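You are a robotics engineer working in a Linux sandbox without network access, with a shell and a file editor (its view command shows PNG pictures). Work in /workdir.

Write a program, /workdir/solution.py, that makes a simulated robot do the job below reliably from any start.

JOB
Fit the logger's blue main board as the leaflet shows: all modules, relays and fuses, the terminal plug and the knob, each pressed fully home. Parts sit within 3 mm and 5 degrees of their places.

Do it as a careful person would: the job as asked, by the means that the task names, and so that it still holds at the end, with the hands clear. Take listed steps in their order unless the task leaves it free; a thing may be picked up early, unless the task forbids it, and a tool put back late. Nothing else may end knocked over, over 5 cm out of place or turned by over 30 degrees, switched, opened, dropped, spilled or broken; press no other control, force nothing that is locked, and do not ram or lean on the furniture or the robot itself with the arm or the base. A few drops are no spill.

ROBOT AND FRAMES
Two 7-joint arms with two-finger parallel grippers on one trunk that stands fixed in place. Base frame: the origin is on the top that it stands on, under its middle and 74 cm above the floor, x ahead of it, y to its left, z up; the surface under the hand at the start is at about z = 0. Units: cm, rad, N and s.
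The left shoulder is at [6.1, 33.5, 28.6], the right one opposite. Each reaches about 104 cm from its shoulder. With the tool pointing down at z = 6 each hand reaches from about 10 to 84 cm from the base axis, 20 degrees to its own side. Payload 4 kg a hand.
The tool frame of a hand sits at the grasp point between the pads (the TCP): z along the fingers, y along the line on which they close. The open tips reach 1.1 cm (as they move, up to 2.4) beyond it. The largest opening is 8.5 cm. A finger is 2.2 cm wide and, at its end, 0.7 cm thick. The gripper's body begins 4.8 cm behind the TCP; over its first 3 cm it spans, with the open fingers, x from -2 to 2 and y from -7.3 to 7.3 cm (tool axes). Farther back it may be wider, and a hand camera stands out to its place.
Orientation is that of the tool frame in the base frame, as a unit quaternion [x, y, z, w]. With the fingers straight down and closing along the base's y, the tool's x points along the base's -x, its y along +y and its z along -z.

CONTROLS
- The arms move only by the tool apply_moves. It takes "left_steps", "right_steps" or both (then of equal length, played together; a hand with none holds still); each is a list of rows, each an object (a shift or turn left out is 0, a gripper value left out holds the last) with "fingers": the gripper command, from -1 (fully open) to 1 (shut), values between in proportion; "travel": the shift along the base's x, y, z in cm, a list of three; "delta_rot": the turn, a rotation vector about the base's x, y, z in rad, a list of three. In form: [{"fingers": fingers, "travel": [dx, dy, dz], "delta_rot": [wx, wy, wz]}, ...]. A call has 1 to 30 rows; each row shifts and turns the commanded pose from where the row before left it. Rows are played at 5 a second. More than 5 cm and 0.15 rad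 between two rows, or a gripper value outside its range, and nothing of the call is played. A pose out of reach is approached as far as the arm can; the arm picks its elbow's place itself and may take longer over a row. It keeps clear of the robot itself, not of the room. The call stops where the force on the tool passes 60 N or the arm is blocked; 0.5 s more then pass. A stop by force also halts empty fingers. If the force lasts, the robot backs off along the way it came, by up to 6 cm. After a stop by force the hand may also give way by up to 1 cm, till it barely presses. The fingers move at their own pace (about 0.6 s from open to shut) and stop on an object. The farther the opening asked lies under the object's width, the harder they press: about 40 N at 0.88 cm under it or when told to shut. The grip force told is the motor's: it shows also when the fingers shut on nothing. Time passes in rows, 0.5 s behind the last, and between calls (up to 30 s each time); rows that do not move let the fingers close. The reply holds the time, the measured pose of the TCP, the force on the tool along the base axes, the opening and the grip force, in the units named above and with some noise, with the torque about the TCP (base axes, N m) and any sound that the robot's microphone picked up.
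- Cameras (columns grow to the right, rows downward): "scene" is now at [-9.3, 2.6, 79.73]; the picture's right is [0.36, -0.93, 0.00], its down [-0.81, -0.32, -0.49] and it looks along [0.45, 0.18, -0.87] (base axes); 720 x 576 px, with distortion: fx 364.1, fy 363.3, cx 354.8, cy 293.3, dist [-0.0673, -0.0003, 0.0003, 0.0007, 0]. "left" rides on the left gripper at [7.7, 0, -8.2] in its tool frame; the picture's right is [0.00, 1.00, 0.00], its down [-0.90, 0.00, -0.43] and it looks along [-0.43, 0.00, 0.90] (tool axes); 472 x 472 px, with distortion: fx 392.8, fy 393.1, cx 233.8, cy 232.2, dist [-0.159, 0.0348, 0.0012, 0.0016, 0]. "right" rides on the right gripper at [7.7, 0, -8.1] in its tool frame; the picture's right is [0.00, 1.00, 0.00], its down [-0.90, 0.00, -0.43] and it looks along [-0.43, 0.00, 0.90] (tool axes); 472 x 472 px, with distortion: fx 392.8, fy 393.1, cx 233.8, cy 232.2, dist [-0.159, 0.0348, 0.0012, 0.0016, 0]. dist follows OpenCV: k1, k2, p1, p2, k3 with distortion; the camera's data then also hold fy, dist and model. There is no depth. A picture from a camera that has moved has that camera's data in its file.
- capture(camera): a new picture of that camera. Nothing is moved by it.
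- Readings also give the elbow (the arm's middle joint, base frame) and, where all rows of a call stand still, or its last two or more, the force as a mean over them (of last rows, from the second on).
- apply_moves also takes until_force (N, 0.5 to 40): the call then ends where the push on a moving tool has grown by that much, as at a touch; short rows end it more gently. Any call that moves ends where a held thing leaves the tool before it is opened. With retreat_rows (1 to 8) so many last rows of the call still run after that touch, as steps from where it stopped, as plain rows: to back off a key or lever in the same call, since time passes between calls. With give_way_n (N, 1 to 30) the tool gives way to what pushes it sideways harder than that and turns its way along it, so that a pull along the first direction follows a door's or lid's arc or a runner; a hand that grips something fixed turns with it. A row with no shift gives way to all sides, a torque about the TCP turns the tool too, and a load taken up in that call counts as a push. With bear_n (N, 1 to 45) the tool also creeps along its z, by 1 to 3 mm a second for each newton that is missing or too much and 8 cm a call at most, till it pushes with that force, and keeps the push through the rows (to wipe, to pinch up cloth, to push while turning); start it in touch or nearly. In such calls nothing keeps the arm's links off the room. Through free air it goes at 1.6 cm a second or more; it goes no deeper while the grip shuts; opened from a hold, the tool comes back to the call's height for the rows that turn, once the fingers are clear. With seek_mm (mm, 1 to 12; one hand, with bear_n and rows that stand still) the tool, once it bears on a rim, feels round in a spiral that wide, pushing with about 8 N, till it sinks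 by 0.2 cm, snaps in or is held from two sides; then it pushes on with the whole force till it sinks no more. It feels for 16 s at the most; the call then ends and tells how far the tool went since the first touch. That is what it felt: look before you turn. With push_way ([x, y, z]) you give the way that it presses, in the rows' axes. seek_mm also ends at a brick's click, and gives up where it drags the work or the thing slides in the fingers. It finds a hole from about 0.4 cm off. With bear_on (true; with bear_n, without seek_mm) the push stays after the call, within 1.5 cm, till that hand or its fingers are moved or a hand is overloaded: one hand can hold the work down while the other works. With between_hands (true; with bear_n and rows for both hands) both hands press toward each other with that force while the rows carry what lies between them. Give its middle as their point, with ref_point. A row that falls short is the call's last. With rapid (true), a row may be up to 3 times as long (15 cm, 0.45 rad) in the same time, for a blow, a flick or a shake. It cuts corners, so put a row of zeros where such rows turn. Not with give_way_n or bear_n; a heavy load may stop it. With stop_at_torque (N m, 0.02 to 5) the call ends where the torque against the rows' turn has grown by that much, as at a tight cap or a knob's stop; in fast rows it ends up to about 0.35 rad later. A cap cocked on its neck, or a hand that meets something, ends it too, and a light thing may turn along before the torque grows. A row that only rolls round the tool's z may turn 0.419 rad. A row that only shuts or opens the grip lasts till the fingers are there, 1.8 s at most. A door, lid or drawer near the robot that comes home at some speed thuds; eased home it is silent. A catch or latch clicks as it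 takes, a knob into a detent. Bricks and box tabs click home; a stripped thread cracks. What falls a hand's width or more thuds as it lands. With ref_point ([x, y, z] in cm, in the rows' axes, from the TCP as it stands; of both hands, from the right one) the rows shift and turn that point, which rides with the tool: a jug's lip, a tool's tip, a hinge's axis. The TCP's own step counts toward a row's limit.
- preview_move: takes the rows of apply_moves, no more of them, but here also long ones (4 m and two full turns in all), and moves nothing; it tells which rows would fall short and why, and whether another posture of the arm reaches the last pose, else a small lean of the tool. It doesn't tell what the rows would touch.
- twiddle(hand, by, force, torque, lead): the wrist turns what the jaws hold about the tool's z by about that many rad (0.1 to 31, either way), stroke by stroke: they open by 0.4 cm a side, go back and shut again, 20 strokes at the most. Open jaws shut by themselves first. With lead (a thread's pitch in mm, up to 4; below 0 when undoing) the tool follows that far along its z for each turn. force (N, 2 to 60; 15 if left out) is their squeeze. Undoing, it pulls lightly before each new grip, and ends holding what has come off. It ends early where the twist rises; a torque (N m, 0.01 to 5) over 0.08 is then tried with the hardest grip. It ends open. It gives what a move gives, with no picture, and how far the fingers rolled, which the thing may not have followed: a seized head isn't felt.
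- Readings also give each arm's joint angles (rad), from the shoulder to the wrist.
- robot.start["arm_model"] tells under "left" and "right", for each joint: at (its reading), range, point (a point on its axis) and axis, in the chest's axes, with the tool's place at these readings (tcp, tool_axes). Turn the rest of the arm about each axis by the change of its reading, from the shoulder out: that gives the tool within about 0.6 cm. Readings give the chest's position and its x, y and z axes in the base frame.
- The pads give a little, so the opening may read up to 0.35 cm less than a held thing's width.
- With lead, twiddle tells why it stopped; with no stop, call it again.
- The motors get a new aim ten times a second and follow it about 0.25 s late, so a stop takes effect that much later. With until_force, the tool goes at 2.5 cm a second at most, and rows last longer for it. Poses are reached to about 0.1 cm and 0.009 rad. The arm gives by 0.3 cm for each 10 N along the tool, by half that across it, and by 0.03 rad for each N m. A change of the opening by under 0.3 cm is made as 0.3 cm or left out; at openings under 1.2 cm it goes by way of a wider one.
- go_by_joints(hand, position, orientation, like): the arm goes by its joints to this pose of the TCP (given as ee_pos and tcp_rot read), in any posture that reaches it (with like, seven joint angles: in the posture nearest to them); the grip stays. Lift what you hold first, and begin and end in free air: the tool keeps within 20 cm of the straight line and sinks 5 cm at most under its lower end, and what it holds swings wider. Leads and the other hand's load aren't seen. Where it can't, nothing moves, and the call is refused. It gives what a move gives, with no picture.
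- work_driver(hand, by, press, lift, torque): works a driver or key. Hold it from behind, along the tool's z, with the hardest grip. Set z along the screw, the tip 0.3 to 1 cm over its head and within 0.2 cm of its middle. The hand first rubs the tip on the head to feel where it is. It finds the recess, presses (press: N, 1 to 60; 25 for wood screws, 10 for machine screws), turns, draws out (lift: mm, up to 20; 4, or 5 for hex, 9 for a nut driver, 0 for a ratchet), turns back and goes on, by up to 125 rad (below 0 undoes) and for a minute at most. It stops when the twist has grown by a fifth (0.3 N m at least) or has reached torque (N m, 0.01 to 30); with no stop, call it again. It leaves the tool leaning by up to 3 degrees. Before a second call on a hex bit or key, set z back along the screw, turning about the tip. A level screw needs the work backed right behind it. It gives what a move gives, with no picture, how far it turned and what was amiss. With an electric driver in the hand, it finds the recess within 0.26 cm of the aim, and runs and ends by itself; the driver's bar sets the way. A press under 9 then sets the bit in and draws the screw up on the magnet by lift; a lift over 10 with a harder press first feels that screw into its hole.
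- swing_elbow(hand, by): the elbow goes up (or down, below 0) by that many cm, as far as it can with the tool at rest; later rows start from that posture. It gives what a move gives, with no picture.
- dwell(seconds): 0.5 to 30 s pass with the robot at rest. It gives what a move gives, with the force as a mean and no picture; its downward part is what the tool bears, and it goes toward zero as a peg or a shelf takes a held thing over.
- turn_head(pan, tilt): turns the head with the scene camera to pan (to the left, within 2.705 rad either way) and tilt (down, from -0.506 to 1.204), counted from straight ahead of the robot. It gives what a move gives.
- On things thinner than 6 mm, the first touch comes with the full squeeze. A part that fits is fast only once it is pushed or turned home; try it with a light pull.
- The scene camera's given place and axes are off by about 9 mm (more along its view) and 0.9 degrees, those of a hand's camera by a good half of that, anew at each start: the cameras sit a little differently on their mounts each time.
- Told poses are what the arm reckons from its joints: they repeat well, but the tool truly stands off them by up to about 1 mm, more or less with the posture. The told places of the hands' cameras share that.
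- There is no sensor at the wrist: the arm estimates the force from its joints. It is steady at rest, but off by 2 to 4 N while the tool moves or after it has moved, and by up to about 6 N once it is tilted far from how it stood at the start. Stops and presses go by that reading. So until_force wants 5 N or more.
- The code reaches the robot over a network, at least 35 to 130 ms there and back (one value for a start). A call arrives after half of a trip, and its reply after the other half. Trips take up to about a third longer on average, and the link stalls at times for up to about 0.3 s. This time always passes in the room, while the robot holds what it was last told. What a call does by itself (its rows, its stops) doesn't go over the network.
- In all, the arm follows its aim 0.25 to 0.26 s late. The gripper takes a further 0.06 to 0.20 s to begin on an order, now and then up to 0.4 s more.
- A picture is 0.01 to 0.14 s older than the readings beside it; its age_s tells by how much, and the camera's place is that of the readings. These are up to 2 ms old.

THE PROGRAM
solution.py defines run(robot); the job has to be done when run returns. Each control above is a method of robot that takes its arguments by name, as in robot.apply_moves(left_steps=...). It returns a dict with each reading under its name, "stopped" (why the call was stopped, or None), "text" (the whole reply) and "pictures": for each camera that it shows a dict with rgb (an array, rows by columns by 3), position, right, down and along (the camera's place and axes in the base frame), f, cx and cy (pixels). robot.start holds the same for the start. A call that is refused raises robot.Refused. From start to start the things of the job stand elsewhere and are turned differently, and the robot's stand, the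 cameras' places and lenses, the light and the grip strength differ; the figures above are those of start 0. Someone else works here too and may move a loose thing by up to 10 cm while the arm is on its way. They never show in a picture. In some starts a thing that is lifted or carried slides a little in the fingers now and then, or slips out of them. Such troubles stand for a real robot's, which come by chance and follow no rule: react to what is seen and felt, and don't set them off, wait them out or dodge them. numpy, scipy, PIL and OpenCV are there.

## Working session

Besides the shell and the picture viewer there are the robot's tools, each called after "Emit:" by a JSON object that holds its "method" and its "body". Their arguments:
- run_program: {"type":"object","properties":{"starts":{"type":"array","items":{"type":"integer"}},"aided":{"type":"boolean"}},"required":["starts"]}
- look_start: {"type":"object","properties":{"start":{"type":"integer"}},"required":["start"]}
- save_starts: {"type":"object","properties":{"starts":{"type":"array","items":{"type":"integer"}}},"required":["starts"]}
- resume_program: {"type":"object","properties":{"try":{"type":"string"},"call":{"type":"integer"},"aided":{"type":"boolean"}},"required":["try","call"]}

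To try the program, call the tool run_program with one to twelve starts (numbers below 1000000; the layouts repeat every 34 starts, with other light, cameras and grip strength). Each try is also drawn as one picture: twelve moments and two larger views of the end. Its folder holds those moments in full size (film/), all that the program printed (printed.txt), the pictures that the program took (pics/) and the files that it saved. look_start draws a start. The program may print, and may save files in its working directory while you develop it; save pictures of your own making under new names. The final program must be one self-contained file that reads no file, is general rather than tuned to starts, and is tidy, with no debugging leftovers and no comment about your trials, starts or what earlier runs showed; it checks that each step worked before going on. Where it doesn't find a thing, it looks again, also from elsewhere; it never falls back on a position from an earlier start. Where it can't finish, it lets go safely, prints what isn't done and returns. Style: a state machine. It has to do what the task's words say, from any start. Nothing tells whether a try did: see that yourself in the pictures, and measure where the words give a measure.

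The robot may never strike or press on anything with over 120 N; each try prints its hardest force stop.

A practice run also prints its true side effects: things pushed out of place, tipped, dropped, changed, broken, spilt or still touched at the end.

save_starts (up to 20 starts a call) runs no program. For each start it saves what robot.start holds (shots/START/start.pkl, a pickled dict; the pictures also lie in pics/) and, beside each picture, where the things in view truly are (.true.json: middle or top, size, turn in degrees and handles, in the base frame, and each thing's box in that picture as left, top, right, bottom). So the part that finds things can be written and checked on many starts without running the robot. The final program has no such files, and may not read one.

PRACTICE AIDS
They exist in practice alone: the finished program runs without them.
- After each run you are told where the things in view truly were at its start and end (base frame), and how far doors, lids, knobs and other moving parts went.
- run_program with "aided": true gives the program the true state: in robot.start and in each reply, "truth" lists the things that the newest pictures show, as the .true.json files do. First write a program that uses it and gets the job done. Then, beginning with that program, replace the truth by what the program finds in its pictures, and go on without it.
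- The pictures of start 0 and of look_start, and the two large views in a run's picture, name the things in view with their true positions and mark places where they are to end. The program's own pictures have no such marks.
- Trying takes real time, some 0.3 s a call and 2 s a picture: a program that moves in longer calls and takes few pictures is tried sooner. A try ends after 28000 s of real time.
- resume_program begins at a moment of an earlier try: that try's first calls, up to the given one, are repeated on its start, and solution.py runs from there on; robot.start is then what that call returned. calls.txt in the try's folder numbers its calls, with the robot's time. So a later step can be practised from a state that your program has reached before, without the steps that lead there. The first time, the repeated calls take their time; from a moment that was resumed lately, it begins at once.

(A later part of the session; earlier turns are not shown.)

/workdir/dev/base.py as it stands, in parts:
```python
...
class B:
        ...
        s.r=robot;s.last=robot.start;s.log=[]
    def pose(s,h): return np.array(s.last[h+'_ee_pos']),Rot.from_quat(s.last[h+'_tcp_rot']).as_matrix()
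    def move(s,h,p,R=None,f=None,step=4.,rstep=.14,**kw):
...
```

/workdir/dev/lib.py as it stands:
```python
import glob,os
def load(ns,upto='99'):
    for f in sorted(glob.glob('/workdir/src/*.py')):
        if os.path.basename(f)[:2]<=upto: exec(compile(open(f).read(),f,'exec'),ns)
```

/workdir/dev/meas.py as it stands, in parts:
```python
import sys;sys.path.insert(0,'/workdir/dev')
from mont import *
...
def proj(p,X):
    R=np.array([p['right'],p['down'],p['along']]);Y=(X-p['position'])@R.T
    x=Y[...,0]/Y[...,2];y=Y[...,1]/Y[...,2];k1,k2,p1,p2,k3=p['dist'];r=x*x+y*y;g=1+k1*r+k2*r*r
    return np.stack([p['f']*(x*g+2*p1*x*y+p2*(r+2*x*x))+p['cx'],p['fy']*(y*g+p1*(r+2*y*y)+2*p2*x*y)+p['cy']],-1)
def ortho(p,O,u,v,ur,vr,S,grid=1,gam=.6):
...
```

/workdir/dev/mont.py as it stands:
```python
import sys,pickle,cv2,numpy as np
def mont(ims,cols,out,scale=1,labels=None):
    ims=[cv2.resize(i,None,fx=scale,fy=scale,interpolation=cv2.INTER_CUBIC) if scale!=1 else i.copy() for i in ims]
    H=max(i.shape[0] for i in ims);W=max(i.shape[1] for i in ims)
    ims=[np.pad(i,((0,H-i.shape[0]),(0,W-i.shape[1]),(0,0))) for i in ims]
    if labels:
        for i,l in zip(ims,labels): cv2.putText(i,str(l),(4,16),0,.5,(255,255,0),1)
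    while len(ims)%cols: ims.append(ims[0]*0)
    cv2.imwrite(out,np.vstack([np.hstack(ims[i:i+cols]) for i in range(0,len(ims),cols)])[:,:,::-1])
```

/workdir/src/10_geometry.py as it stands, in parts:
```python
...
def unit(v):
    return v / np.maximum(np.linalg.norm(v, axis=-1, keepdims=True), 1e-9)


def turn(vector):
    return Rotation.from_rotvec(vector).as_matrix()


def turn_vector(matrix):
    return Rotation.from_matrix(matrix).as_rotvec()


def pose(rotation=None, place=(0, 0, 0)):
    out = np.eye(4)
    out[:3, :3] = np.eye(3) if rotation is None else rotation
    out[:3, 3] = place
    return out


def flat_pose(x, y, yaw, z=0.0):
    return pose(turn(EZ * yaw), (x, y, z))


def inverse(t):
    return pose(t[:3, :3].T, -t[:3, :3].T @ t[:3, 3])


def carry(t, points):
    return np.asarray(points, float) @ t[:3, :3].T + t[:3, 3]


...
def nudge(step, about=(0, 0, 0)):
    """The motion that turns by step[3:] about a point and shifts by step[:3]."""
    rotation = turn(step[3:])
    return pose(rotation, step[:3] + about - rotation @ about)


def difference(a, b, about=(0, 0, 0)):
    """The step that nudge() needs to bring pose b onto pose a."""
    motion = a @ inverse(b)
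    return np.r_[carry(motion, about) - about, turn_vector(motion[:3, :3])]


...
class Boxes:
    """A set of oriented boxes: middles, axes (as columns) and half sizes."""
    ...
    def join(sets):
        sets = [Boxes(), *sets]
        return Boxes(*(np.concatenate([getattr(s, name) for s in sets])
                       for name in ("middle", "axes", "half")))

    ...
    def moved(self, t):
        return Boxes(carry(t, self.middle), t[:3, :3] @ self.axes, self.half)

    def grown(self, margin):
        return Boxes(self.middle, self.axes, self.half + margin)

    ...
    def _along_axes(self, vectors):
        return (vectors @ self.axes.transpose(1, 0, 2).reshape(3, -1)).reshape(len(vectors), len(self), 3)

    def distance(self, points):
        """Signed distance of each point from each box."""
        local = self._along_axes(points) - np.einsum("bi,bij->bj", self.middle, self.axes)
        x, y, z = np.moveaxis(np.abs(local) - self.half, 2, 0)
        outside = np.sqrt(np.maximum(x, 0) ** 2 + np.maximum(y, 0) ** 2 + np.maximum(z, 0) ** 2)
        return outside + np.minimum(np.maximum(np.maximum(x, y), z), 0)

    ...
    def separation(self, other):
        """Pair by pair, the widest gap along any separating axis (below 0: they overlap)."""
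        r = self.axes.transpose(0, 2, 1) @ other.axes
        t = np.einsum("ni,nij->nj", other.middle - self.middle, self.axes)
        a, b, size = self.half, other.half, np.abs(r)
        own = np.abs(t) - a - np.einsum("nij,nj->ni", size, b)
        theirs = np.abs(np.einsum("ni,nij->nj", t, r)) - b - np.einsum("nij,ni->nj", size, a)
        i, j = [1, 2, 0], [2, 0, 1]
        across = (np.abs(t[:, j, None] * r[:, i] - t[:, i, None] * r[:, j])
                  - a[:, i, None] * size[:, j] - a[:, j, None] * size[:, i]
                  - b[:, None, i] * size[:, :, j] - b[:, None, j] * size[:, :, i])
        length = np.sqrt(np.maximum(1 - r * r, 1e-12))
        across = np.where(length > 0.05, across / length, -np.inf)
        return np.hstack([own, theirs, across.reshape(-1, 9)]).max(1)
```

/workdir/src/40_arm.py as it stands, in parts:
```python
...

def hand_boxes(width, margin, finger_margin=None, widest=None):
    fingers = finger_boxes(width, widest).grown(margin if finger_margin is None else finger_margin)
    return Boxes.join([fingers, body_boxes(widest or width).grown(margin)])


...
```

View /workdir/viz/a.png

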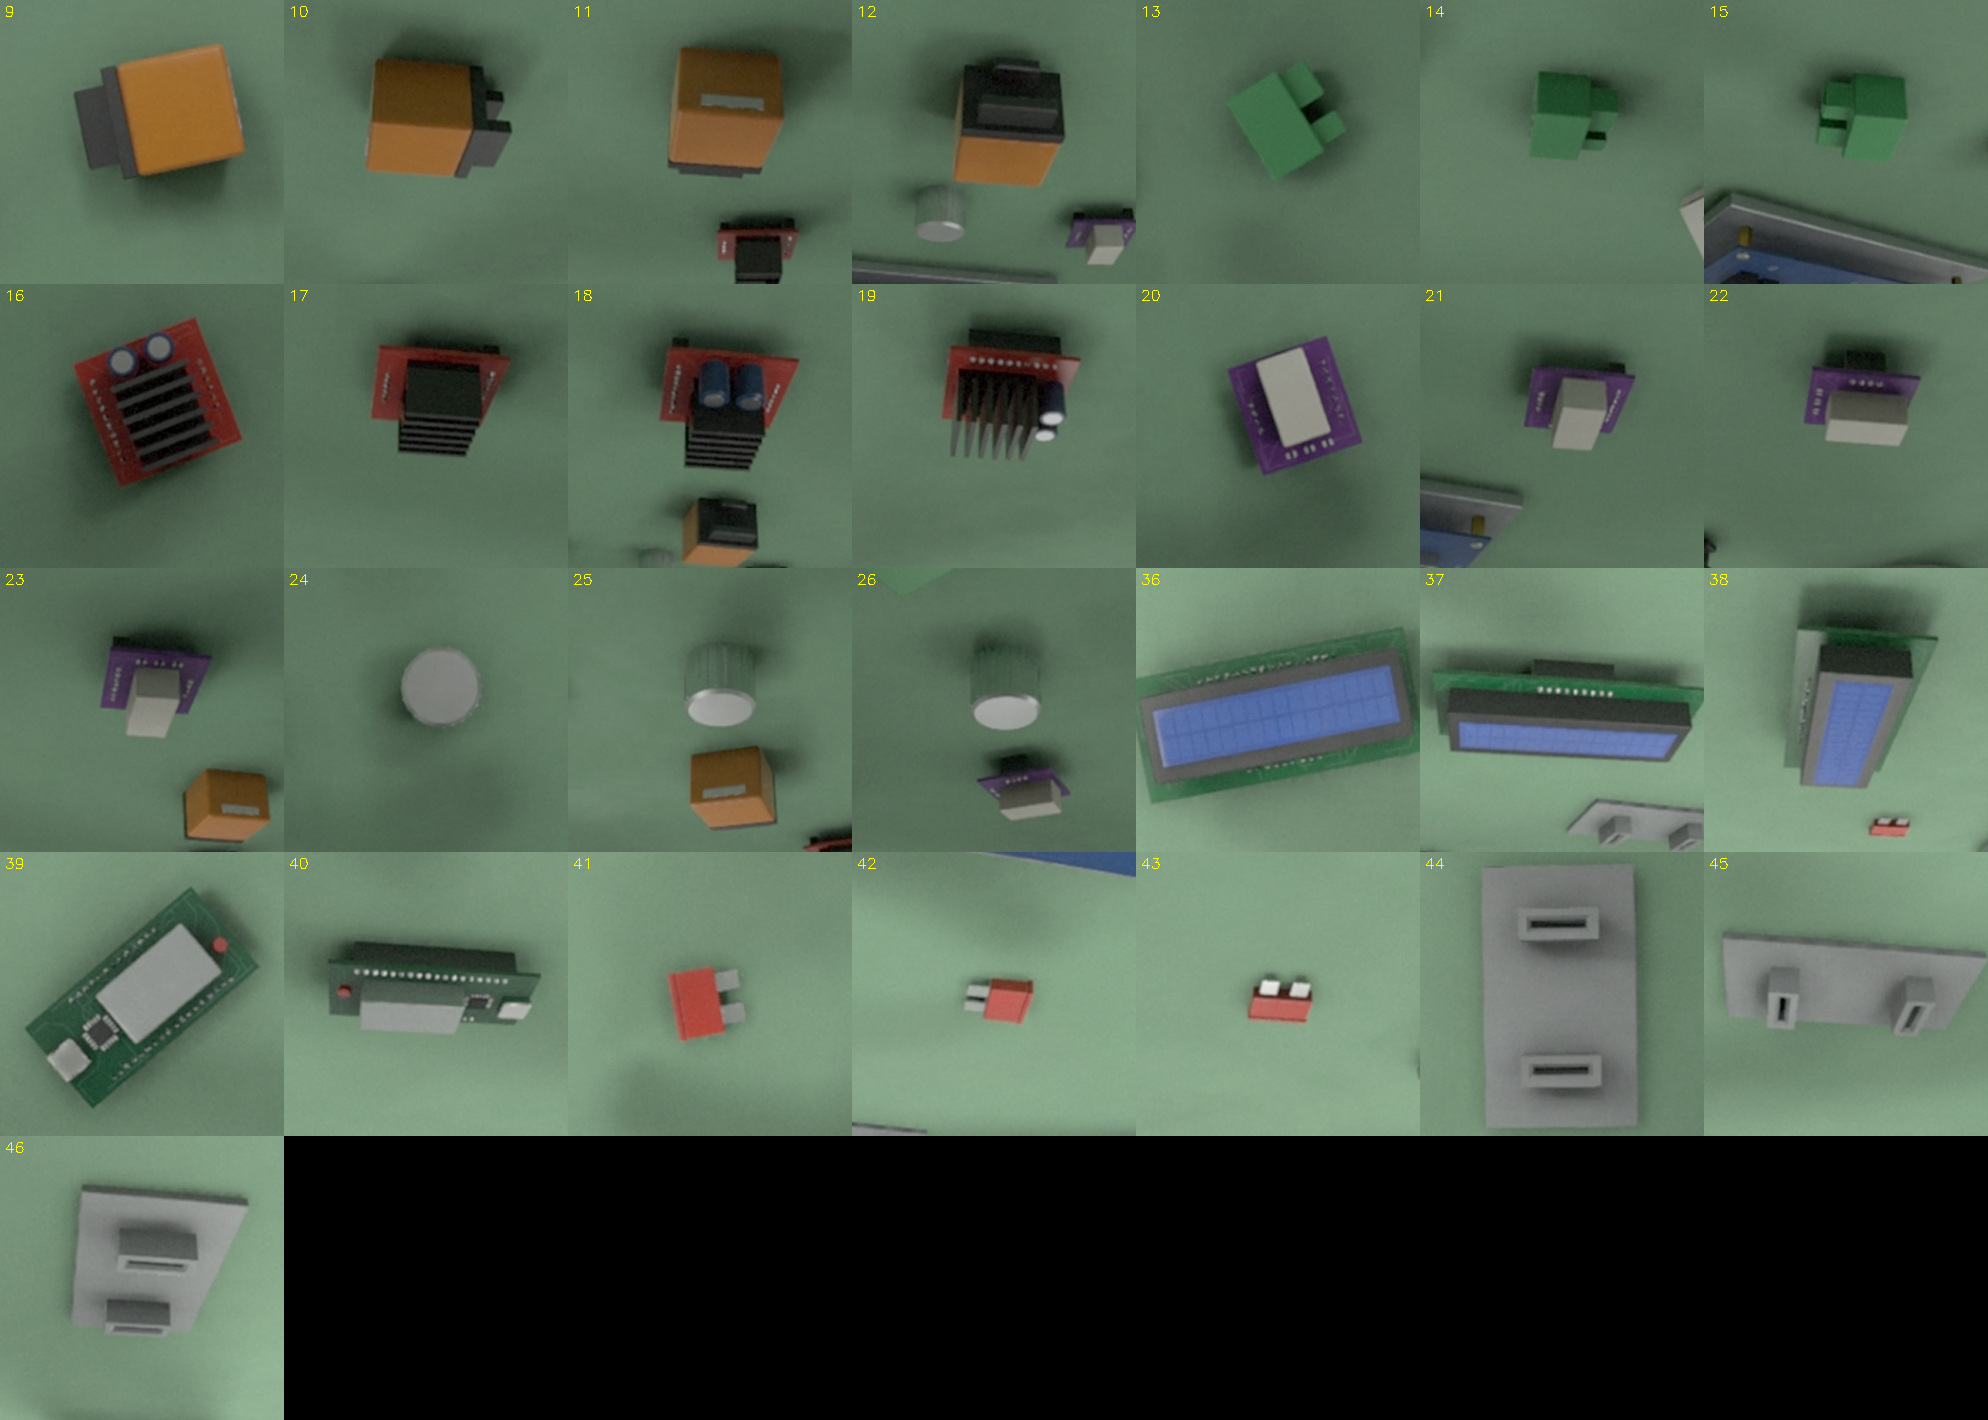

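View /workdir/viz/b.png

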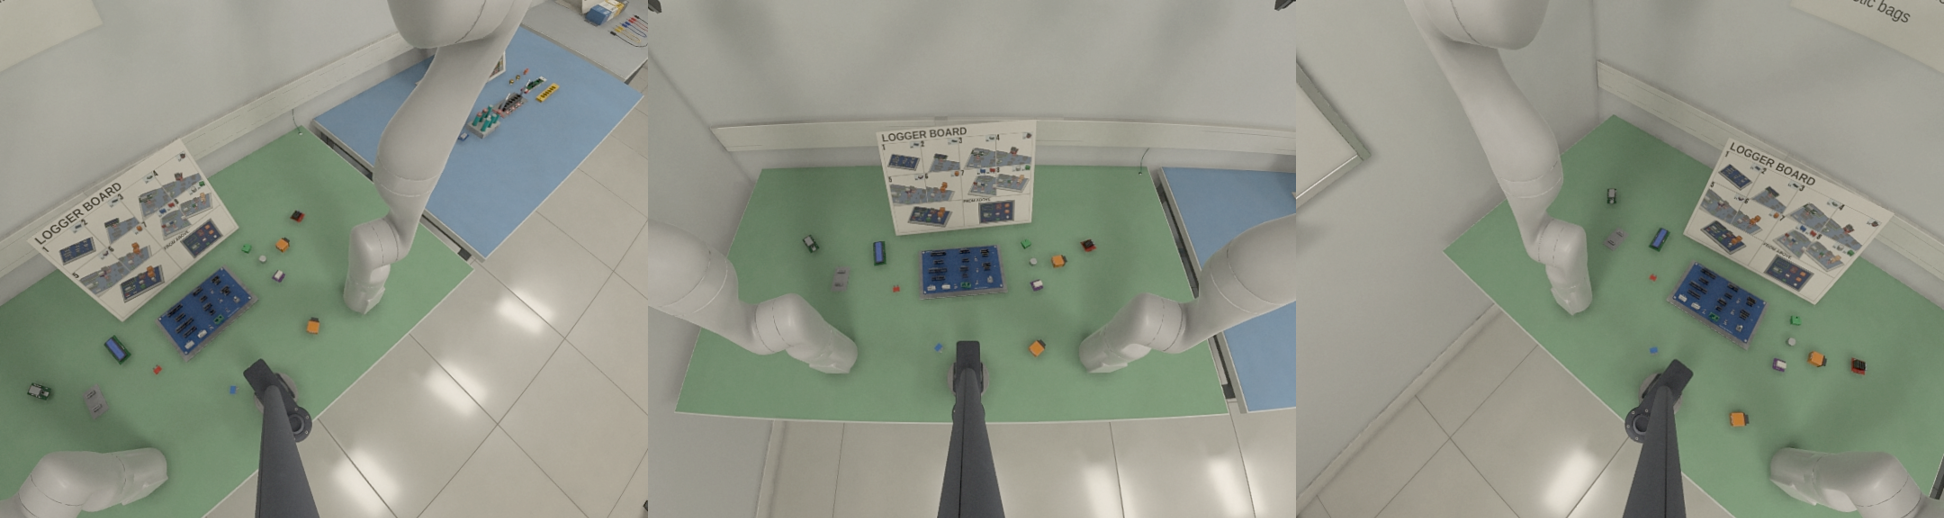

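```bash
cd /workdir; cat > dev/ba.py <<'E'
import sys;sys.path.insert(0,'/workdir/dev')
from meas import *
import lib; lib.load(globals(),'19')
from scipy.optimize import least_squares
np.set_printoptions(precision=3,suppress=True,linewidth=150)
def camT(p):
    return pose(Rotation.from_matrix(np.array([p['right'],p['down'],p['along']]).T).as_matrix(),p['position'])
def withT(p,T):
    q=dict(p);q['right'],q['down'],q['along']=T[:3,:3].T;q['position']=T[:3,3];return q
if __name__=='__main__':
    L=pickle.load(open('runs/009_start4/log.pkl','rb'))
    V=[(l[1],l[2]) for l in L if l[0]=='board']
    he={'left':np.zeros(6),'right':np.zeros(6)};B=flat_pose(29.7,1.8,np.radians(-85));z=1.8
    S=30
    for it in range(4):
        P=[withT(p,camT(p)@nudge(he[h])) for h,p in V]
        O=[cv2.cvtColor(ortho(p,carry(B,(0,0,z)),B[:3,0],B[:3,1],(-13,13),(-8,8),S,0),cv2.COLOR_RGB2GRAY) for p in P]
        ref=O[0]
        if it==0: cv2.imwrite('viz/a.png',ref)
        pts=[(-10.5,6),(10.5,6),(-10.5,-6),(10.5,-6)][:0]+[(-9,6),(1.3,6.1),(1.3,1.4),(-8,1.1),(-8.7,-4.3),(-5,-4.3),(-2.4,-5.1),(3.6,-4.3),(4.2,-.7),(4.4,3.2),(5,-6),(9.5,0.5),(9.5,4.6)]
        obs=[]
        for k,(x,y) in enumerate(pts):
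            u,v=int((x+13)*S),int((8-y)*S);t=ref[v-13:v+14,u-20:u+21]
            for j,o in enumerate(O):
                r=25 if it==0 else 8
                w=o[max(v-13-r,0):v+14+r,u-20-r:u+21+r]
                if w.min()==0 or w.shape[0]<27+2*r: continue
                m=cv2.matchTemplate(w,t,cv2.TM_CCOEFF_NORMED);_,s,_,(a,b)=cv2.minMaxLoc(m)
                if s<.8 or not(0<a<2*r and 0<b<2*r): continue
                sub=lambda l,c,r_:(l-r_)/(2*(l-2*c+r_))
                du=a-r+sub(*m[b,a-1:a+2]);dv=b-r+sub(*m[b-1:b+2,a])
                obs.append((k,j,*proj(P[j],carry(B,((u+du)/S-13,8-(v+dv)/S,z)))))
        obs=np.array(obs);K=obs[:,0].astype(int);J=obs[:,1].astype(int)
        def res(x):
            h_={'left':x[:6],'right':x[6:12]};X=carry(B,np.c_[x[13:13+2*len(pts)].reshape(-1,2),np.full(len(pts),x[12])]);e=x[13+2*len(pts):].reshape(-1,6)
            r=[(proj(withT(p,nudge(e[j],p['position'])@camT(p)@nudge(h_[h])),X[K[J==j]])-obs[J==j,2:]).ravel()/.2 for j,(h,p) in enumerate(V)]
            return np.r_[np.concatenate(r),(e/[.04,.04,.04,.001,.001,.001]).ravel()]
        s=least_squares(res,np.r_[he['left'],he['right'],z,np.ravel(pts),np.zeros(6*len(V))],loss='soft_l1',x_scale='jac',max_nfev=30)
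        he={'left':s.x[:6],'right':s.x[6:12]};z=s.x[12];e=s.x[13+2*len(pts):].reshape(-1,6)
        print(len(obs),he,z,np.median(np.abs(s.fun[:2*len(obs)]))*.2)
    print(e.std(0))
    P=[withT(p,nudge(e[j],p['position'])@camT(p)@nudge(he[h])) for j,(h,p) in enumerate(V)]
    pickle.dump((he,z,P),open('dev/ba.pkl','wb'))
E
python3 dev/ba.py; python3 -c "
import sys;sys.path.insert(0,'dev')
from ba import *
he,z,P=pickle.load(open('dev/ba.pkl','rb'))
B=flat_pose(29.7,1.8,np.radians(-85))
def med(z):
    A=np.array([ortho(p,carry(B,(0,0,z)),B[:3,0],B[:3,1],(-13,13),(-8.5,8.5),36,0).astype(float) for p in P[:3]+P[9:12]]);A[A.sum(3)==0]=np.nan
    return np.nan_to_num(np.nanmedian(A,0)).astype(np.uint8)
mont([med(z+d) for d in(0,.7,.85,1.0)],2,'viz/a.png')
"
```

```text
62 {'left': array([-0.034,  0.03 , -0.547, -0.001, -0.003,  0.01 ]), 'right': array([-0.031,  0.034,  0.247, -0.001, -0.001,  0.002])} 1.796150952015732 0.265251382010149
28 {'left': array([-0.059,  0.218, -0.538,  0.003, -0.007,  0.021]), 'right': array([ 0.064, -0.032,  0.065, -0.007, -0.007,  0.01 ])} 1.9848600671184122 0.0989887230381612
40 {'left': array([ 0.022,  0.115, -1.233,  0.002, -0.008,  0.031]), 'right': array([-0.071,  0.203,  0.141, -0.008, -0.006,  0.024])} 1.997648651764474 0.08858366833692344
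76 {'left': array([ 0.066, -0.253, -1.649, -0.008, -0.007,  0.021]), 'right': array([-0.187,  0.429, -0.12 , -0.003, -0.005,  0.014])} 1.978882856011335 0.09194572125079503
[0.023 0.039 0.017 0.    0.    0.001]
```

View /workdir/viz/a.png

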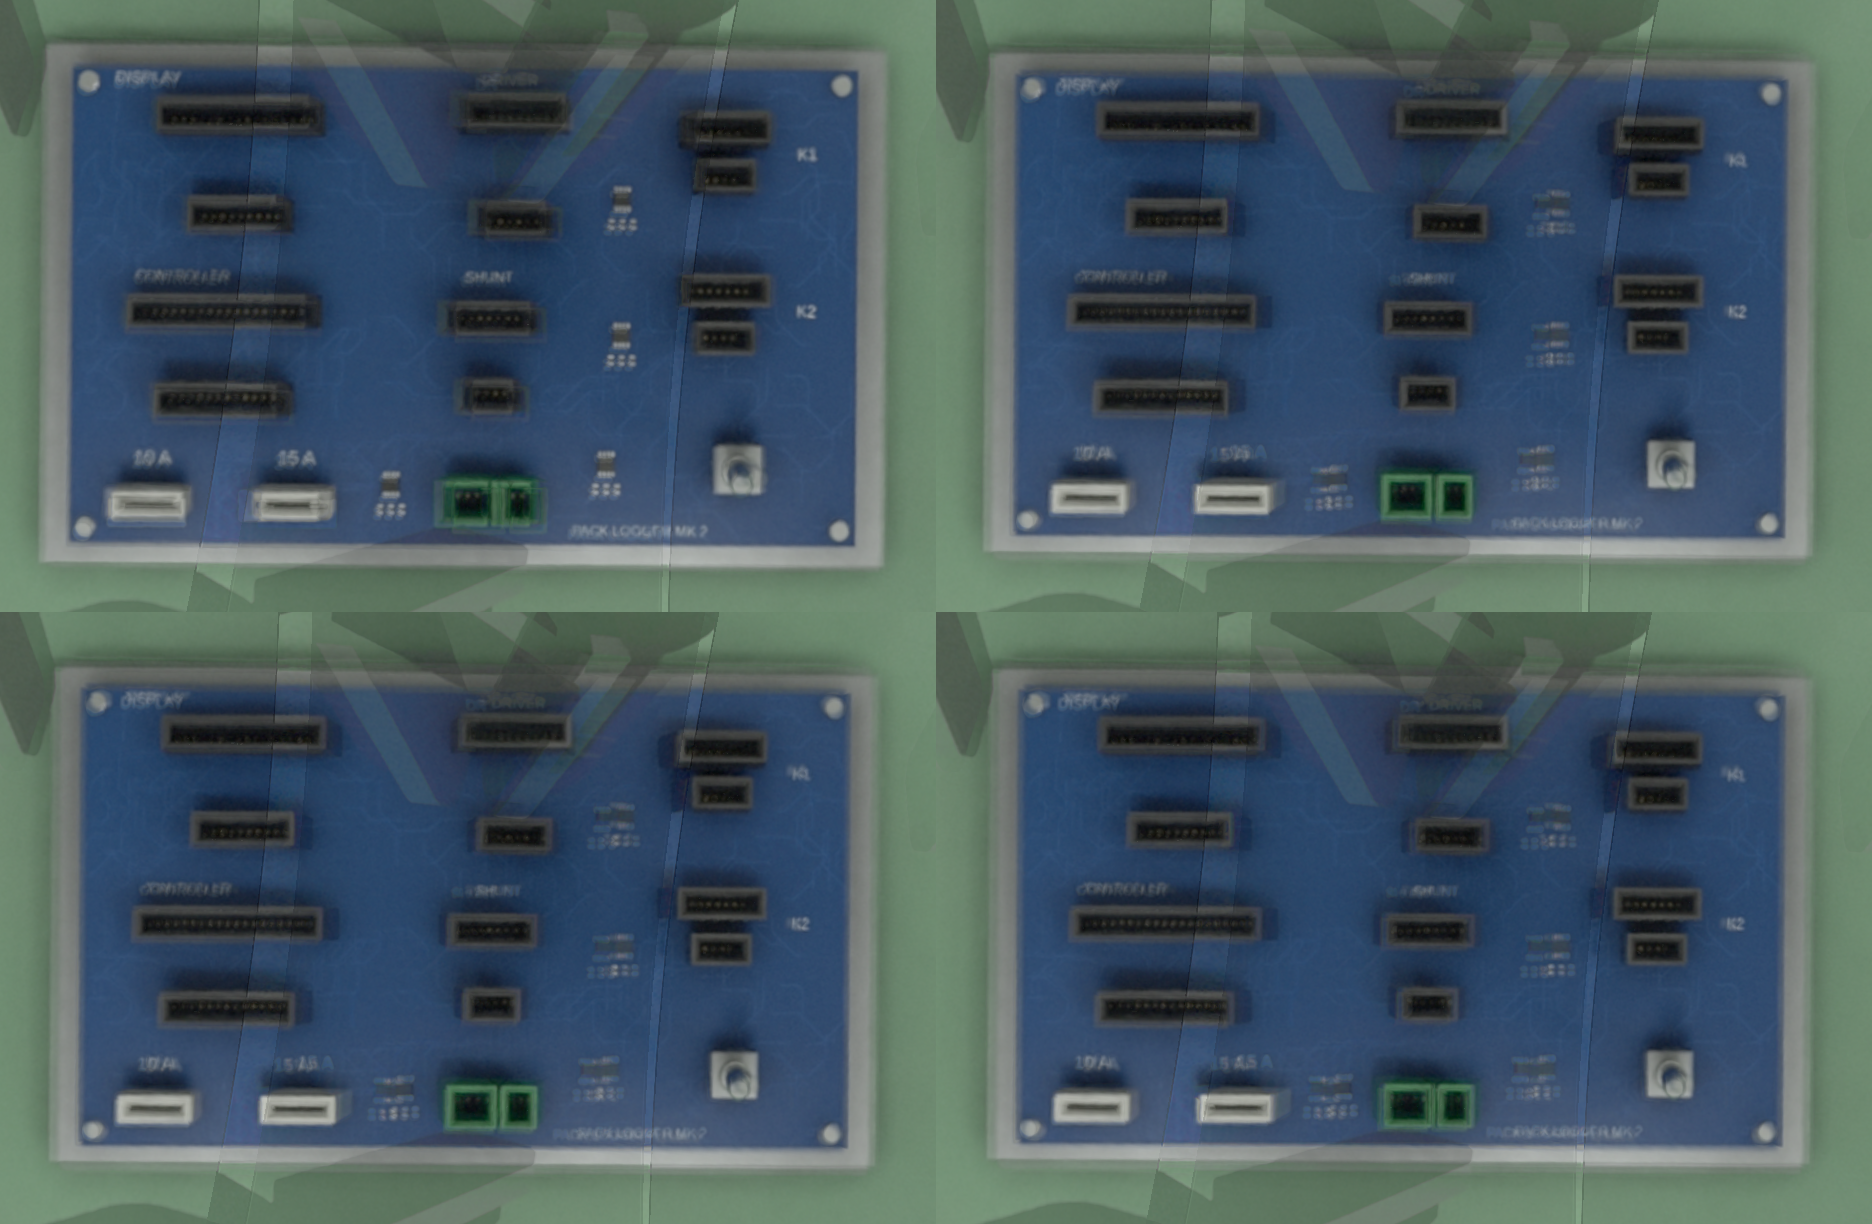

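```bash
cd /workdir; cat > src/15_model.py <<'E'
# ---------------------------------------------------------------------------- box models

# Colours as they show in a picture that is balanced on the table's mat.
COLOURS = {
    "mat": (100, 140, 100), "black": (34, 35, 36), "hole": (12, 13, 14), "steel": (150, 152, 152),
    "white": (175, 175, 165), "board": (28, 58, 118), "laminate": (28, 80, 42), "screen": (48, 76, 160),
    "red": (150, 30, 26), "violet": (72, 26, 100), "orange": (190, 105, 22), "green": (42, 140, 62),
    "blue": (30, 85, 175), "navy": (22, 36, 70), "grey": (125, 125, 127), "mirror": (88, 112, 90),
}
PAINTS = list(COLOURS)
PALETTE = np.array(list(COLOURS.values()), np.float32)


def block(paint, x, y, length, depth, low, high):
    return paint, Boxes([(x, y, (low + high) / 2)], [np.eye(3)], [(length / 2, depth / 2, (high - low) / 2)])


def drum(paint, x, y, diameter, low, high, count=4):
    """An upright cylinder, as the union of slats turned about its axis."""
    half_angle = np.pi / 2 / count
    radius = diameter / 2 / np.sqrt(np.sinc(1 / count))
    half = (radius * np.cos(half_angle), radius * np.sin(half_angle), (high - low) / 2)
    return paint, Boxes([(x, y, (low + high) / 2)] * count,
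                        [turn(EZ * 2 * half_angle * k) for k in range(count)], [half] * count)


class Model:
    """A rigid thing made of painted boxes, with points along its edges."""

    def __init__(self, pieces, spacing=0.12):
        self.boxes = Boxes.join(boxes for _, boxes in pieces)
        self.paints = np.concatenate([[PAINTS.index(paint)] * len(boxes) for paint, boxes in pieces])
        corners = self.boxes.corners().reshape(-1, 3)
        self.low, self.high = corners.min(0), corners.max(0)
        self.middle, self.radius = (self.low + self.high) / 2, np.linalg.norm(self.high - self.low) / 2
        self.hull = Boxes([self.middle], [np.eye(3)], [(self.high - self.low) / 2])
        points, ways = [], []
        for middle, axes, half in zip(self.boxes.middle, self.boxes.axes, self.boxes.half):
            for axis in np.nonzero(half > 0.09)[0]:
                count = max(1, int(2 * half[axis] / spacing) - 1)
                for corner in CORNERS[CORNERS[:, axis] > 0]:
                    local = np.tile(corner, (count, 1))
                    local[:, axis] = np.linspace(-1, 1, count + 2)[1:-1]
                    points.append(middle + (local * half) @ axes.T)
                    ways += [axes[:, axis]] * count
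        points = np.vstack(points)
        exposed = self.boxes.distance(points).min(1) > -0.004
        self.points, self.ways = points[exposed], np.array(ways)[exposed]
E
cat > src/30_vision.py <<'E'
# ---------------------------------------------------------------------------- pictures and edge fitting

class Picture:
    """A picture with its camera; blind holds boxes (base frame) that hide what lies behind them."""

    def __init__(self, data, mount=np.eye(4), gain=None, blind=Boxes()):
        axes = Rotation.from_matrix(np.array([data["right"], data["down"], data["along"]]).T).as_matrix()
        self.told = pose(axes, data["position"])
        self.pose = self.told @ mount
        self.focal = np.array([data["f"], data.get("fy", data["f"])])
        self.centre = np.array([data["cx"], data["cy"]])
        self.lens = np.array(data.get("dist", np.zeros(5)), float)
        self.blind = blind
        rgb = np.asarray(data["rgb"], np.float32)
        self.size = np.array(rgb.shape[1::-1])
        self.gain = self.balance(rgb, gain)
        self.rgb = rgb * self.gain
        self.smooth = cv2.GaussianBlur(self.rgb, (0, 0), 0.6)

    @staticmethod
    def balance(rgb, before):
        """Gains that give the mat its standard colour."""
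        small = cv2.resize(rgb, None, fx=0.25, fy=0.25, interpolation=cv2.INTER_AREA).reshape(-1, 3) + 1
        green_red, green_blue = small[:, 1] / small[:, 0], small[:, 1] / small[:, 2]
        mat = (green_red > 1.15) & (green_red < 2.0) & (green_blue > 1.1) & (green_blue < 2.0) & (small[:, 1] > 35)
        if before is not None and mat.mean() < 0.12:
            return before
        return PALETTE[0] / np.median(small[mat] if mat.any() else small, axis=0)

    @property
    def eye(self):
        return self.pose[:3, 3]

    def project(self, points):
        local = (points - self.eye) @ self.pose[:3, :3]
        x, y = np.moveaxis(local[..., :2] / np.maximum(local[..., 2:], 0.5), -1, 0).clip(-1.5, 1.5)
        k1, k2, p1, p2, k3 = self.lens
        r = x * x + y * y
        radial = 1 + r * (k1 + r * (k2 + r * k3))
        bent = np.stack([x * radial + 2 * p1 * x * y + p2 * (r + 2 * x * x),
                         y * radial + 2 * p2 * x * y + p1 * (r + 2 * y * y)], -1)
        return np.where(local[..., 2:] > 0.5, bent * self.focal + self.centre, -1e3)

    def rays(self, pixels):
        bent = ((np.reshape(pixels, (-1, 1, 2)) - self.centre) / self.focal).astype(np.float64)
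        if not len(bent):
            return np.empty((0, 3))
        flat = cv2.undistortPointsIter(bent, np.eye(3), self.lens, None, None, (cv2.TERM_CRITERIA_COUNT, 12, 0))
        return np.c_[flat[:, 0], np.ones(len(flat))] @ self.pose[:3, :3].T

    def on_plane(self, pixels, height=0.0):
        rays = self.rays(pixels)
        return self.eye + rays * ((height - self.eye[2]) / np.minimum(rays[:, 2:], -1e-3))

    def inside(self, pixels, border=0):
        return ((pixels >= border) & (pixels <= self.size - 1 - border)).all(-1)

    def scale(self, point):
        """Pixels per cm at a point."""
        return self.focal[0] / np.linalg.norm(point - self.eye)

    def shows(self, points, border=4):
        points = np.reshape(points, (-1, 3))
        hidden = self.blind.entry(self.eye, points - self.eye).min(1, initial=np.inf) < 1
        return self.inside(self.project(points), border) & ~hidden

    def sample(self, pixels, image=None):
        """Values at a two-dimensional array of pixel places."""
        return cv2.remap(self.smooth if image is None else image, pixels.astype(np.float32), None,
                         cv2.INTER_CUBIC, borderMode=cv2.BORDER_REPLICATE)


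def first_hits(boxes, eye, rays):
    """The box that each ray meets first (-1 for none) and the normal of the face there."""
    entry = boxes.entry(eye, rays)
    index = entry.argmin(1)
    depth = entry[np.arange(len(rays)), index]
    hit = np.isfinite(depth)
    spot = eye + rays * np.where(hit, depth, 0)[:, None] - boxes.middle[index]
    local = np.einsum("ni,nij->nj", spot, boxes.axes[index])
    face = (np.abs(local) - boxes.half[index]).argmax(1)
    rows = np.arange(len(rays))
    normal = boxes.axes[index, :, face] * np.sign(local[rows, face])[:, None]
    return np.where(hit, index, -1), normal


@dataclass
class Edges:
    """Edge points of a model, and how far across each the picture shows its edge."""
    points: np.ndarray
    slope: np.ndarray
    offset: np.ndarray
    weight: np.ndarray
    index: np.ndarray


def measure_edges(picture, model, place, reach, backdrop="mat"):
    """Looks for the model's visible edges within reach (pixels) of where its place puts them."""
    points = carry(place, model.points)
    boxes = model.boxes.moved(place)
    index = np.nonzero(picture.shows(points, reach + 3))[0]
    index = index[boxes.grown(-0.003).entry(picture.eye, points[index] - picture.eye).min(1) > 1]
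    points = points[index]
    pixels = picture.project(points)
    jacobian = (picture.project(points[:, None] + 0.01 * np.eye(3)) - pixels[:, None]) / 0.01
    along = np.einsum("ni,nij->nj", model.ways[index] @ place[:3, :3].T, jacobian)
    keep = np.linalg.norm(along, axis=1) > 0.3 * picture.scale(carry(place, model.middle))
    along = unit(along)
    across = along[:, ::-1] * (1, -1)

    (box_a, normal_a), (box_b, normal_b) = (first_hits(boxes, picture.eye, picture.rays(pixels + side * across))
                                            for side in (-1.0, 1.0))
    paints = np.r_[model.paints, PAINTS.index(backdrop or "mat")]
    expected = PALETTE[paints[box_b]] - PALETTE[paints[box_a]]
    outline = (box_a < 0) != (box_b < 0)
    contrast = np.linalg.norm(expected, axis=1) > 30
    keep &= contrast | outline | ((box_a >= 0) & ((normal_a * normal_b).sum(1) < 0.6))
    if not keep.any():
        return Edges(np.empty((0, 3)), np.empty((0, 3)), *np.empty((3, 0)))
    known = (contrast & ~(outline & (backdrop is None)))[keep]
    pixels, along, across, expected = pixels[keep], along[keep], across[keep], unit(expected[keep])

    steps = np.arange(-reach - 1, reach + 1.01, 0.5)
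    line = pixels[:, None] + steps[:, None] * across[:, None]
    profile = sum(picture.sample(line + shift * along[:, None]) for shift in (-1.0, 0.0, 1.0)) / 3
    change = profile[:, 2:] - profile[:, :-2]
    size = np.linalg.norm(change, axis=2)
    agreement = np.einsum("nsc,nc->ns", change, expected) / np.maximum(size, 1e-3)
    liking = np.where(known[:, None], np.clip(0.45 + agreement, 0.05, 1), 0.8)
    merit = np.minimum(size, 12 + 0.15 * size) * liking * np.exp(-(steps[1:-1] / reach) ** 2)
    peaks = (size[:, 1:-1] >= size[:, :-2]) & (size[:, 1:-1] > size[:, 2:])
    best = np.where(peaks, merit[:, 1:-1], 0).argmax(1) + 1
    rows = np.arange(len(best))
    before, top, after = (size[rows, best + k] for k in (-1, 0, 1))
    offset = steps[best + 1] + 0.25 * (after - before) / np.maximum(2 * top - before - after, 1e-3)
    weight = peaks[rows, best - 1] * np.clip((top - 2.5) / 8, 0, 1) * liking[rows, best]
    weight *= np.where(contrast[keep] | outline[keep], 1, 0.4)
    slope = np.einsum("nij,nj->ni", jacobian[keep], across)
    return Edges(points[keep], slope, np.where(weight > 0, offset, 0), weight, index[keep])


@dataclass
class Fit:
    """A fitted pose; support is the share of the looked-for edge points that lie on an edge."""
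    place: np.ndarray
    information: np.ndarray
    support: float
    count: int


def looseness(frame, shifts, turns):
    """The information matrix of a pose known to within these shifts and turns along a frame's axes."""
    axes = np.kron(np.eye(2), frame[:3, :3])
    return axes @ np.diag(np.r_[shifts, turns] ** -2.0) @ axes.T


def fit_pose(pictures, model, place, prior, reaches=(5, 3, 2, 2), backdrop="mat", anchor=None):
    """Moves a model onto its edges in the pictures; prior ties it to the anchor (else to where it began)."""
    anchor = place if anchor is None else anchor
    for reach in reaches:
        middle = carry(place, model.middle)
        found = [measure_edges(picture, model, place, reach, backdrop) for picture in pictures]
        points, slope, offset, weight = (np.concatenate([getattr(edges, name) for edges in found])
                                         for name in ("points", "slope", "offset", "weight"))
        rows = np.c_[slope, np.cross(points - middle, slope)]
        strayed, step = difference(place, anchor, middle), np.zeros(6)
        for width in reach * np.array([1.0, 0.6, 0.35, 0.25, 0.25]):
            trust = weight / (1 + ((offset - rows @ step) / width) ** 2) ** 2
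            information = rows.T @ (rows * trust[:, None])
            step = np.linalg.solve(information + prior, rows.T @ (offset * trust) - prior @ strayed)
        place = nudge(step, middle) @ place
    on_edge = (np.abs(offset - rows @ step) < 0.8) & (weight > 0.1)
    return Fit(place, information, on_edge.sum() / max(len(on_edge), 1), int(on_edge.sum()))
E
cat > dev/shapes.py <<'E'
# parametrised models for dimension fitting
def socket(paint,x,y,l,d,z0,z1,rim):
    return [block(paint,x,y,l,d,z0,z1),block('hole',x,y,l-2*rim,d-2*rim,z1-.01,z1+.002)]
def board(p):
    z=p['z'];o=[block('steel',0,0,24.4,15.4,0,p['zb']),block('board',0,0,p['L'],p['W'],z-.16,z)]
    for n in('di','co','dr','sh','k1','k2'):
        for s,k in((1,'a'),(-1,'b')): o+=socket('black',p[n+'x'],p[n+'y']+s*p[n+'s'],p[n+k],p['d'],z,p['zs'],p['rim'])
    for n in('f1','f2'): o+=[block('white',p[n+'x'],p['fy'],p['fl'],p['fd'],z,p['zf']),block('hole',p[n+'x'],p['fy'],p['fl']-2*p['frx'],p['fd']-2*p['fry'],p['zf']-.01,p['zf']+.002)]
    for n in('p1','p2'): o+=socket('green',p[n+'x'],p['py'],p[n+'l'],p['pd'],z,p['zp'],p['prim'])
    o+=[block('steel',p['kx'],p['ky'],p['kl'],p['kl'],z,p['zk']),drum('steel',p['kx'],p['ky'],.6,p['zk'],4.3)]
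    o+=[drum('white',i*p['sx'],j*p['sy'],p['sd'],z,z+.12) for i in(-1,1) for j in(-1,1)]
    return o
board0=dict(z=1.95,zb=.6,L=22,W=13,d=.94,zs=2.75,rim=.22,dix=-6.15,diy=3.8,dis=1.36,dia=4.55,dib=2.9,cox=-6.6,coy=-1.4,cos=1.2,coa=5.3,cob=3.8,
 drx=1.4,dry=3.75,drs=1.45,dra=3.1,drb=2.05,shx=.8,shy=-1.4,shs=1.05,sha=2.47,shb=1.6,k1x=7.2,k1y=4.1,k1s=.65,k1a=2.45,k1b=1.65,k2x=7.2,k2y=-.3,k2s=.65,k2a=2.45,k2b=1.65,
 f1x=-8.6,f2x=-4.6,fy=-5.35,fl=2.1,fd=.85,zf=2.7,frx=.3,fry=.33,p1x=.2,p2x=1.53,py=-5.3,p1l=1.5,p2l=1.03,pd=1.27,zp=2.7,prim=.22,kx=7.5,ky=-4.4,kl=1.3,zk=2.7,sx=10.45,sy=5.95,sd=.55)
E
cat > dev/dims.py <<'E'
import sys,pickle;sys.path.insert(0,'/workdir/dev')
import lib; lib.load(globals(),'39')
exec(open('/workdir/dev/shapes.py').read())
from mont import mont
np.set_printoptions(precision=3,suppress=True,linewidth=150)
def draw(pic,model,place,S=2,reach=2,crop=None,backdrop='mat'):
    im=cv2.resize((255*np.clip(pic.rgb/220,0,1)**.7).astype(np.uint8),None,fx=S,fy=S,interpolation=cv2.INTER_CUBIC)
    e=measure_edges(pic,model,place,reach,backdrop)
    for p,o,w in zip(pic.project(e.points),e.offset,e.weight):
        cv2.circle(im,tuple(np.round(((p+.5)*S-.5)*8).astype(int)),6,(255,255,0) if w>.1 and abs(o)<.8 else (255,0,0),-1,8,3)
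    if crop:
        c=np.round(pic.project(carry(place,model.middle))*S).astype(int)
        im=np.pad(im,((crop,crop),(crop,crop),(0,0)));c=np.clip(c,0,None);im=im[c[1]:c[1]+2*crop,c[0]:c[0]+2*crop]
    return im
def bundle(fn,p0,V,place,he,reaches,free_he,spacing,sig={},vs=(.04,.001),psig=(1,1,1e-4,1e-4,1e-4,1)):
    names=list(p0);x=np.array([p0[n] for n in names],float);x0=x.copy();cams=list(he);E=np.zeros((len(V),6));he={k:v.copy() for k,v in he.items()}
    for reach in reaches:
        P=dict(zip(names,x));m=Model(fn(P),spacing);mid=carry(place,m.middle)
        loc=m.boxes._along_axes(m.points)-np.einsum('bi,bij->bj',m.boxes.middle,m.boxes.axes)
        own=np.sort(np.abs(np.abs(loc)-m.boxes.half),2)[:,:,:2].sum(2)+np.maximum(np.abs(loc)-m.boxes.half,0).sum(2);own=own.argmin(1)
        u=loc[np.arange(len(own)),own]/m.boxes.half[own];D=[]
        for n in names:
            b=Boxes.join(b for _,b in fn({**P,n:P[n]+1e-3}))
            D.append((b.middle[own]+np.einsum('nij,nj->ni',b.axes[own],u*b.half[own])-m.points)/1e-3@place[:3,:3].T)
        D=np.array(D);N=len(x)+6+6*len(cams)+6*len(V);A=[];r=[];w=[];pics=[]
        for j,(h,d) in enumerate(V):
            pic=Picture(d,he[h],blind=d.get('blind',Boxes()));pic.pose=nudge(E[j],mid)@pic.pose;pics.append(pic)
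            e=measure_edges(pic,m,place,reach);a=np.zeros((len(e.offset),N));ix=e.index.astype(int)
            a[:,:len(x)]=np.einsum('pni,ni->np',D[:,ix],e.slope);k=len(x)
            a[:,k:k+6]=np.c_[e.slope,np.cross(e.points-mid,e.slope)];k+=6
            R=pic.pose[:3,:3];c=k+6*cams.index(h);a[:,c:c+6]=-np.c_[e.slope@R,np.cross(e.points-pic.eye,e.slope)@R];k+=6*len(cams)
            a[:,k+6*j:k+6*j+6]=-a[:,len(x):len(x)+6];A.append(a);r.append(e.offset);w.append(e.weight)
        A=np.vstack(A);r=np.concatenate(r);w=np.concatenate(w)
        pr=np.r_[[sig.get(n,.15) for n in names],psig,np.tile([1,1,1,.1,.1,.1] if free_he else [1e-5]*6,len(cams)),np.tile([vs[0]]*3+[vs[1]]*3,len(V))]**-2.
        cur=np.r_[x-x0,np.zeros(6+6*len(cams)),E.ravel()];s=np.zeros(N)
        for wd in reach*np.array([1,.6,.35,.25,.25]):
            t=w/(1+((r-A@s)/wd)**2)**2;H=A.T@(A*t[:,None])+np.diag(pr);s=np.linalg.solve(H,A.T@(r*t)-pr*cur)
        x+=s[:len(x)];k=len(x);place=nudge(s[k:k+6],mid)@place;k+=6
        for h in cams: he[h]=he[h]@nudge(s[k:k+6]);k+=6
        E+=s[k:].reshape(-1,6)
    print('res',np.median(np.abs(r-A@s)[w>.3]),'inl',((np.abs(r-A@s)<.8)&(w>.1)).mean(),'E',E.std(0))
    sd=np.sqrt(np.diag(np.linalg.inv(H)))
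    print(' '.join('%s=%.3f%s'%(n,v,'?' if e>.03 else '') for n,v,e in zip(names,x,sd)))
    print('place',place[:3,3],np.degrees(turn_vector(place[:3,:3])))
    return dict(zip(names,x)),place,he,pics,Model(fn(dict(zip(names,x))),spacing)
def blind(st,h):
    lib.load(globals(),'49') if 'hand_boxes' not in globals() else None
    T=pose(Rotation.from_quat(st[h+'_tcp_rot']).as_matrix(),st[h+'_ee_pos'])
    return hand_boxes(st[h+'_width'],.25)[:8].moved(T)
L=pickle.load(open('/workdir/runs/009_start4/log.pkl','rb'))
def views(tag): return [(l[1],{**l[2],'blind':blind(l[3],l[1])}) for l in L if l[0]==tag]
if __name__=='__main__':
    V=views('board');he={'left':np.eye(4),'right':np.eye(4)};B=flat_pose(29.7,1.8,np.radians(-85));m=Model(board(board0),.25)
    for h in he:
        X=[]
        for hh,d in V:
            if hh!=h: continue
            pic=Picture(d,he[h],blind=d['blind']);f=fit_pose([pic],m,B,looseness(B,[1]*3,[.05]*3),(12,10,8,5,3,2));print(h,round(f.support,2),end=';')
            if f.support>.5: X.append(difference(inverse(pic.told)@B@inverse(f.place)@pic.pose,np.eye(4)));he[h]=nudge(np.median(X,0))
    p,B,he,pics,m=bundle(board,board0,V,B,he,(5,4,3,2,2,2,2),True,.2)
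    for h in he: print(h,difference(he[h],np.eye(4)))
    pickle.dump((p,B,he),open('/workdir/dev/board.pkl','wb'))
    mont([draw(pics[i],m,B) for i in(1,7)],2,'/workdir/viz/a.png')
E
time python3 dev/dims.py
```

```text
left 0.6;left 0.59;left 0.54;left 0.55;left 0.59;left 0.56;left 0.49;left 0.38;left 0.49;right 0.55;right 0.54;right 0.52;right 0.5;right 0.58;right 0.52;right 0.47;right 0.47;right 0.52;res 0.2738842186415844 inl 0.6627562361076809 E [0.065 0.049 0.046 0.001 0.001 0.   ]
z=1.716 zb=0.503 L=22.007 W=13.397 d=0.600 zs=2.537 rim=0.001 dix=-6.213 diy=3.766 dis=1.355 dia=4.591 dib=2.875 cox=-6.617 coy=-1.460 cos=1.205 coa=5.283 cob=3.797 drx=1.395 dry=3.769 drs=1.453 dra=3.089 drb=2.096 shx=0.776 shy=-1.453 shs=1.052 sha=2.524 shb=1.606 k1x=7.211 k1y=4.124 k1s=0.652 k1a=2.492 k1b=1.672 k2x=7.217 k2y=-0.219 k2s=0.661 k2a=2.478 k2b=1.683 f1x=-8.611 f2x=-4.614 fy=-5.413 fl=2.054 fd=0.746 zf=2.636 frx=0.295 fry=0.202 p1x=0.233 p2x=1.561 py=-5.312 p1l=1.393 p2l=0.994 pd=1.226 zp=2.610 prim=0.166 kx=7.618 ky=-4.407 kl=1.280 zk=2.418 sx=10.528 sy=6.223 sd=0.522
place [29.681  1.868  0.   ] [ -0.01    0.039 -84.946]
left [ 0.037 -0.413 -1.664 -0.007 -0.005  0.013]
right [-0.238  0.292 -0.122 -0.008 -0.006  0.006]
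real	0m12.287s
user	0m20.639s
sys	0m1.529s
```

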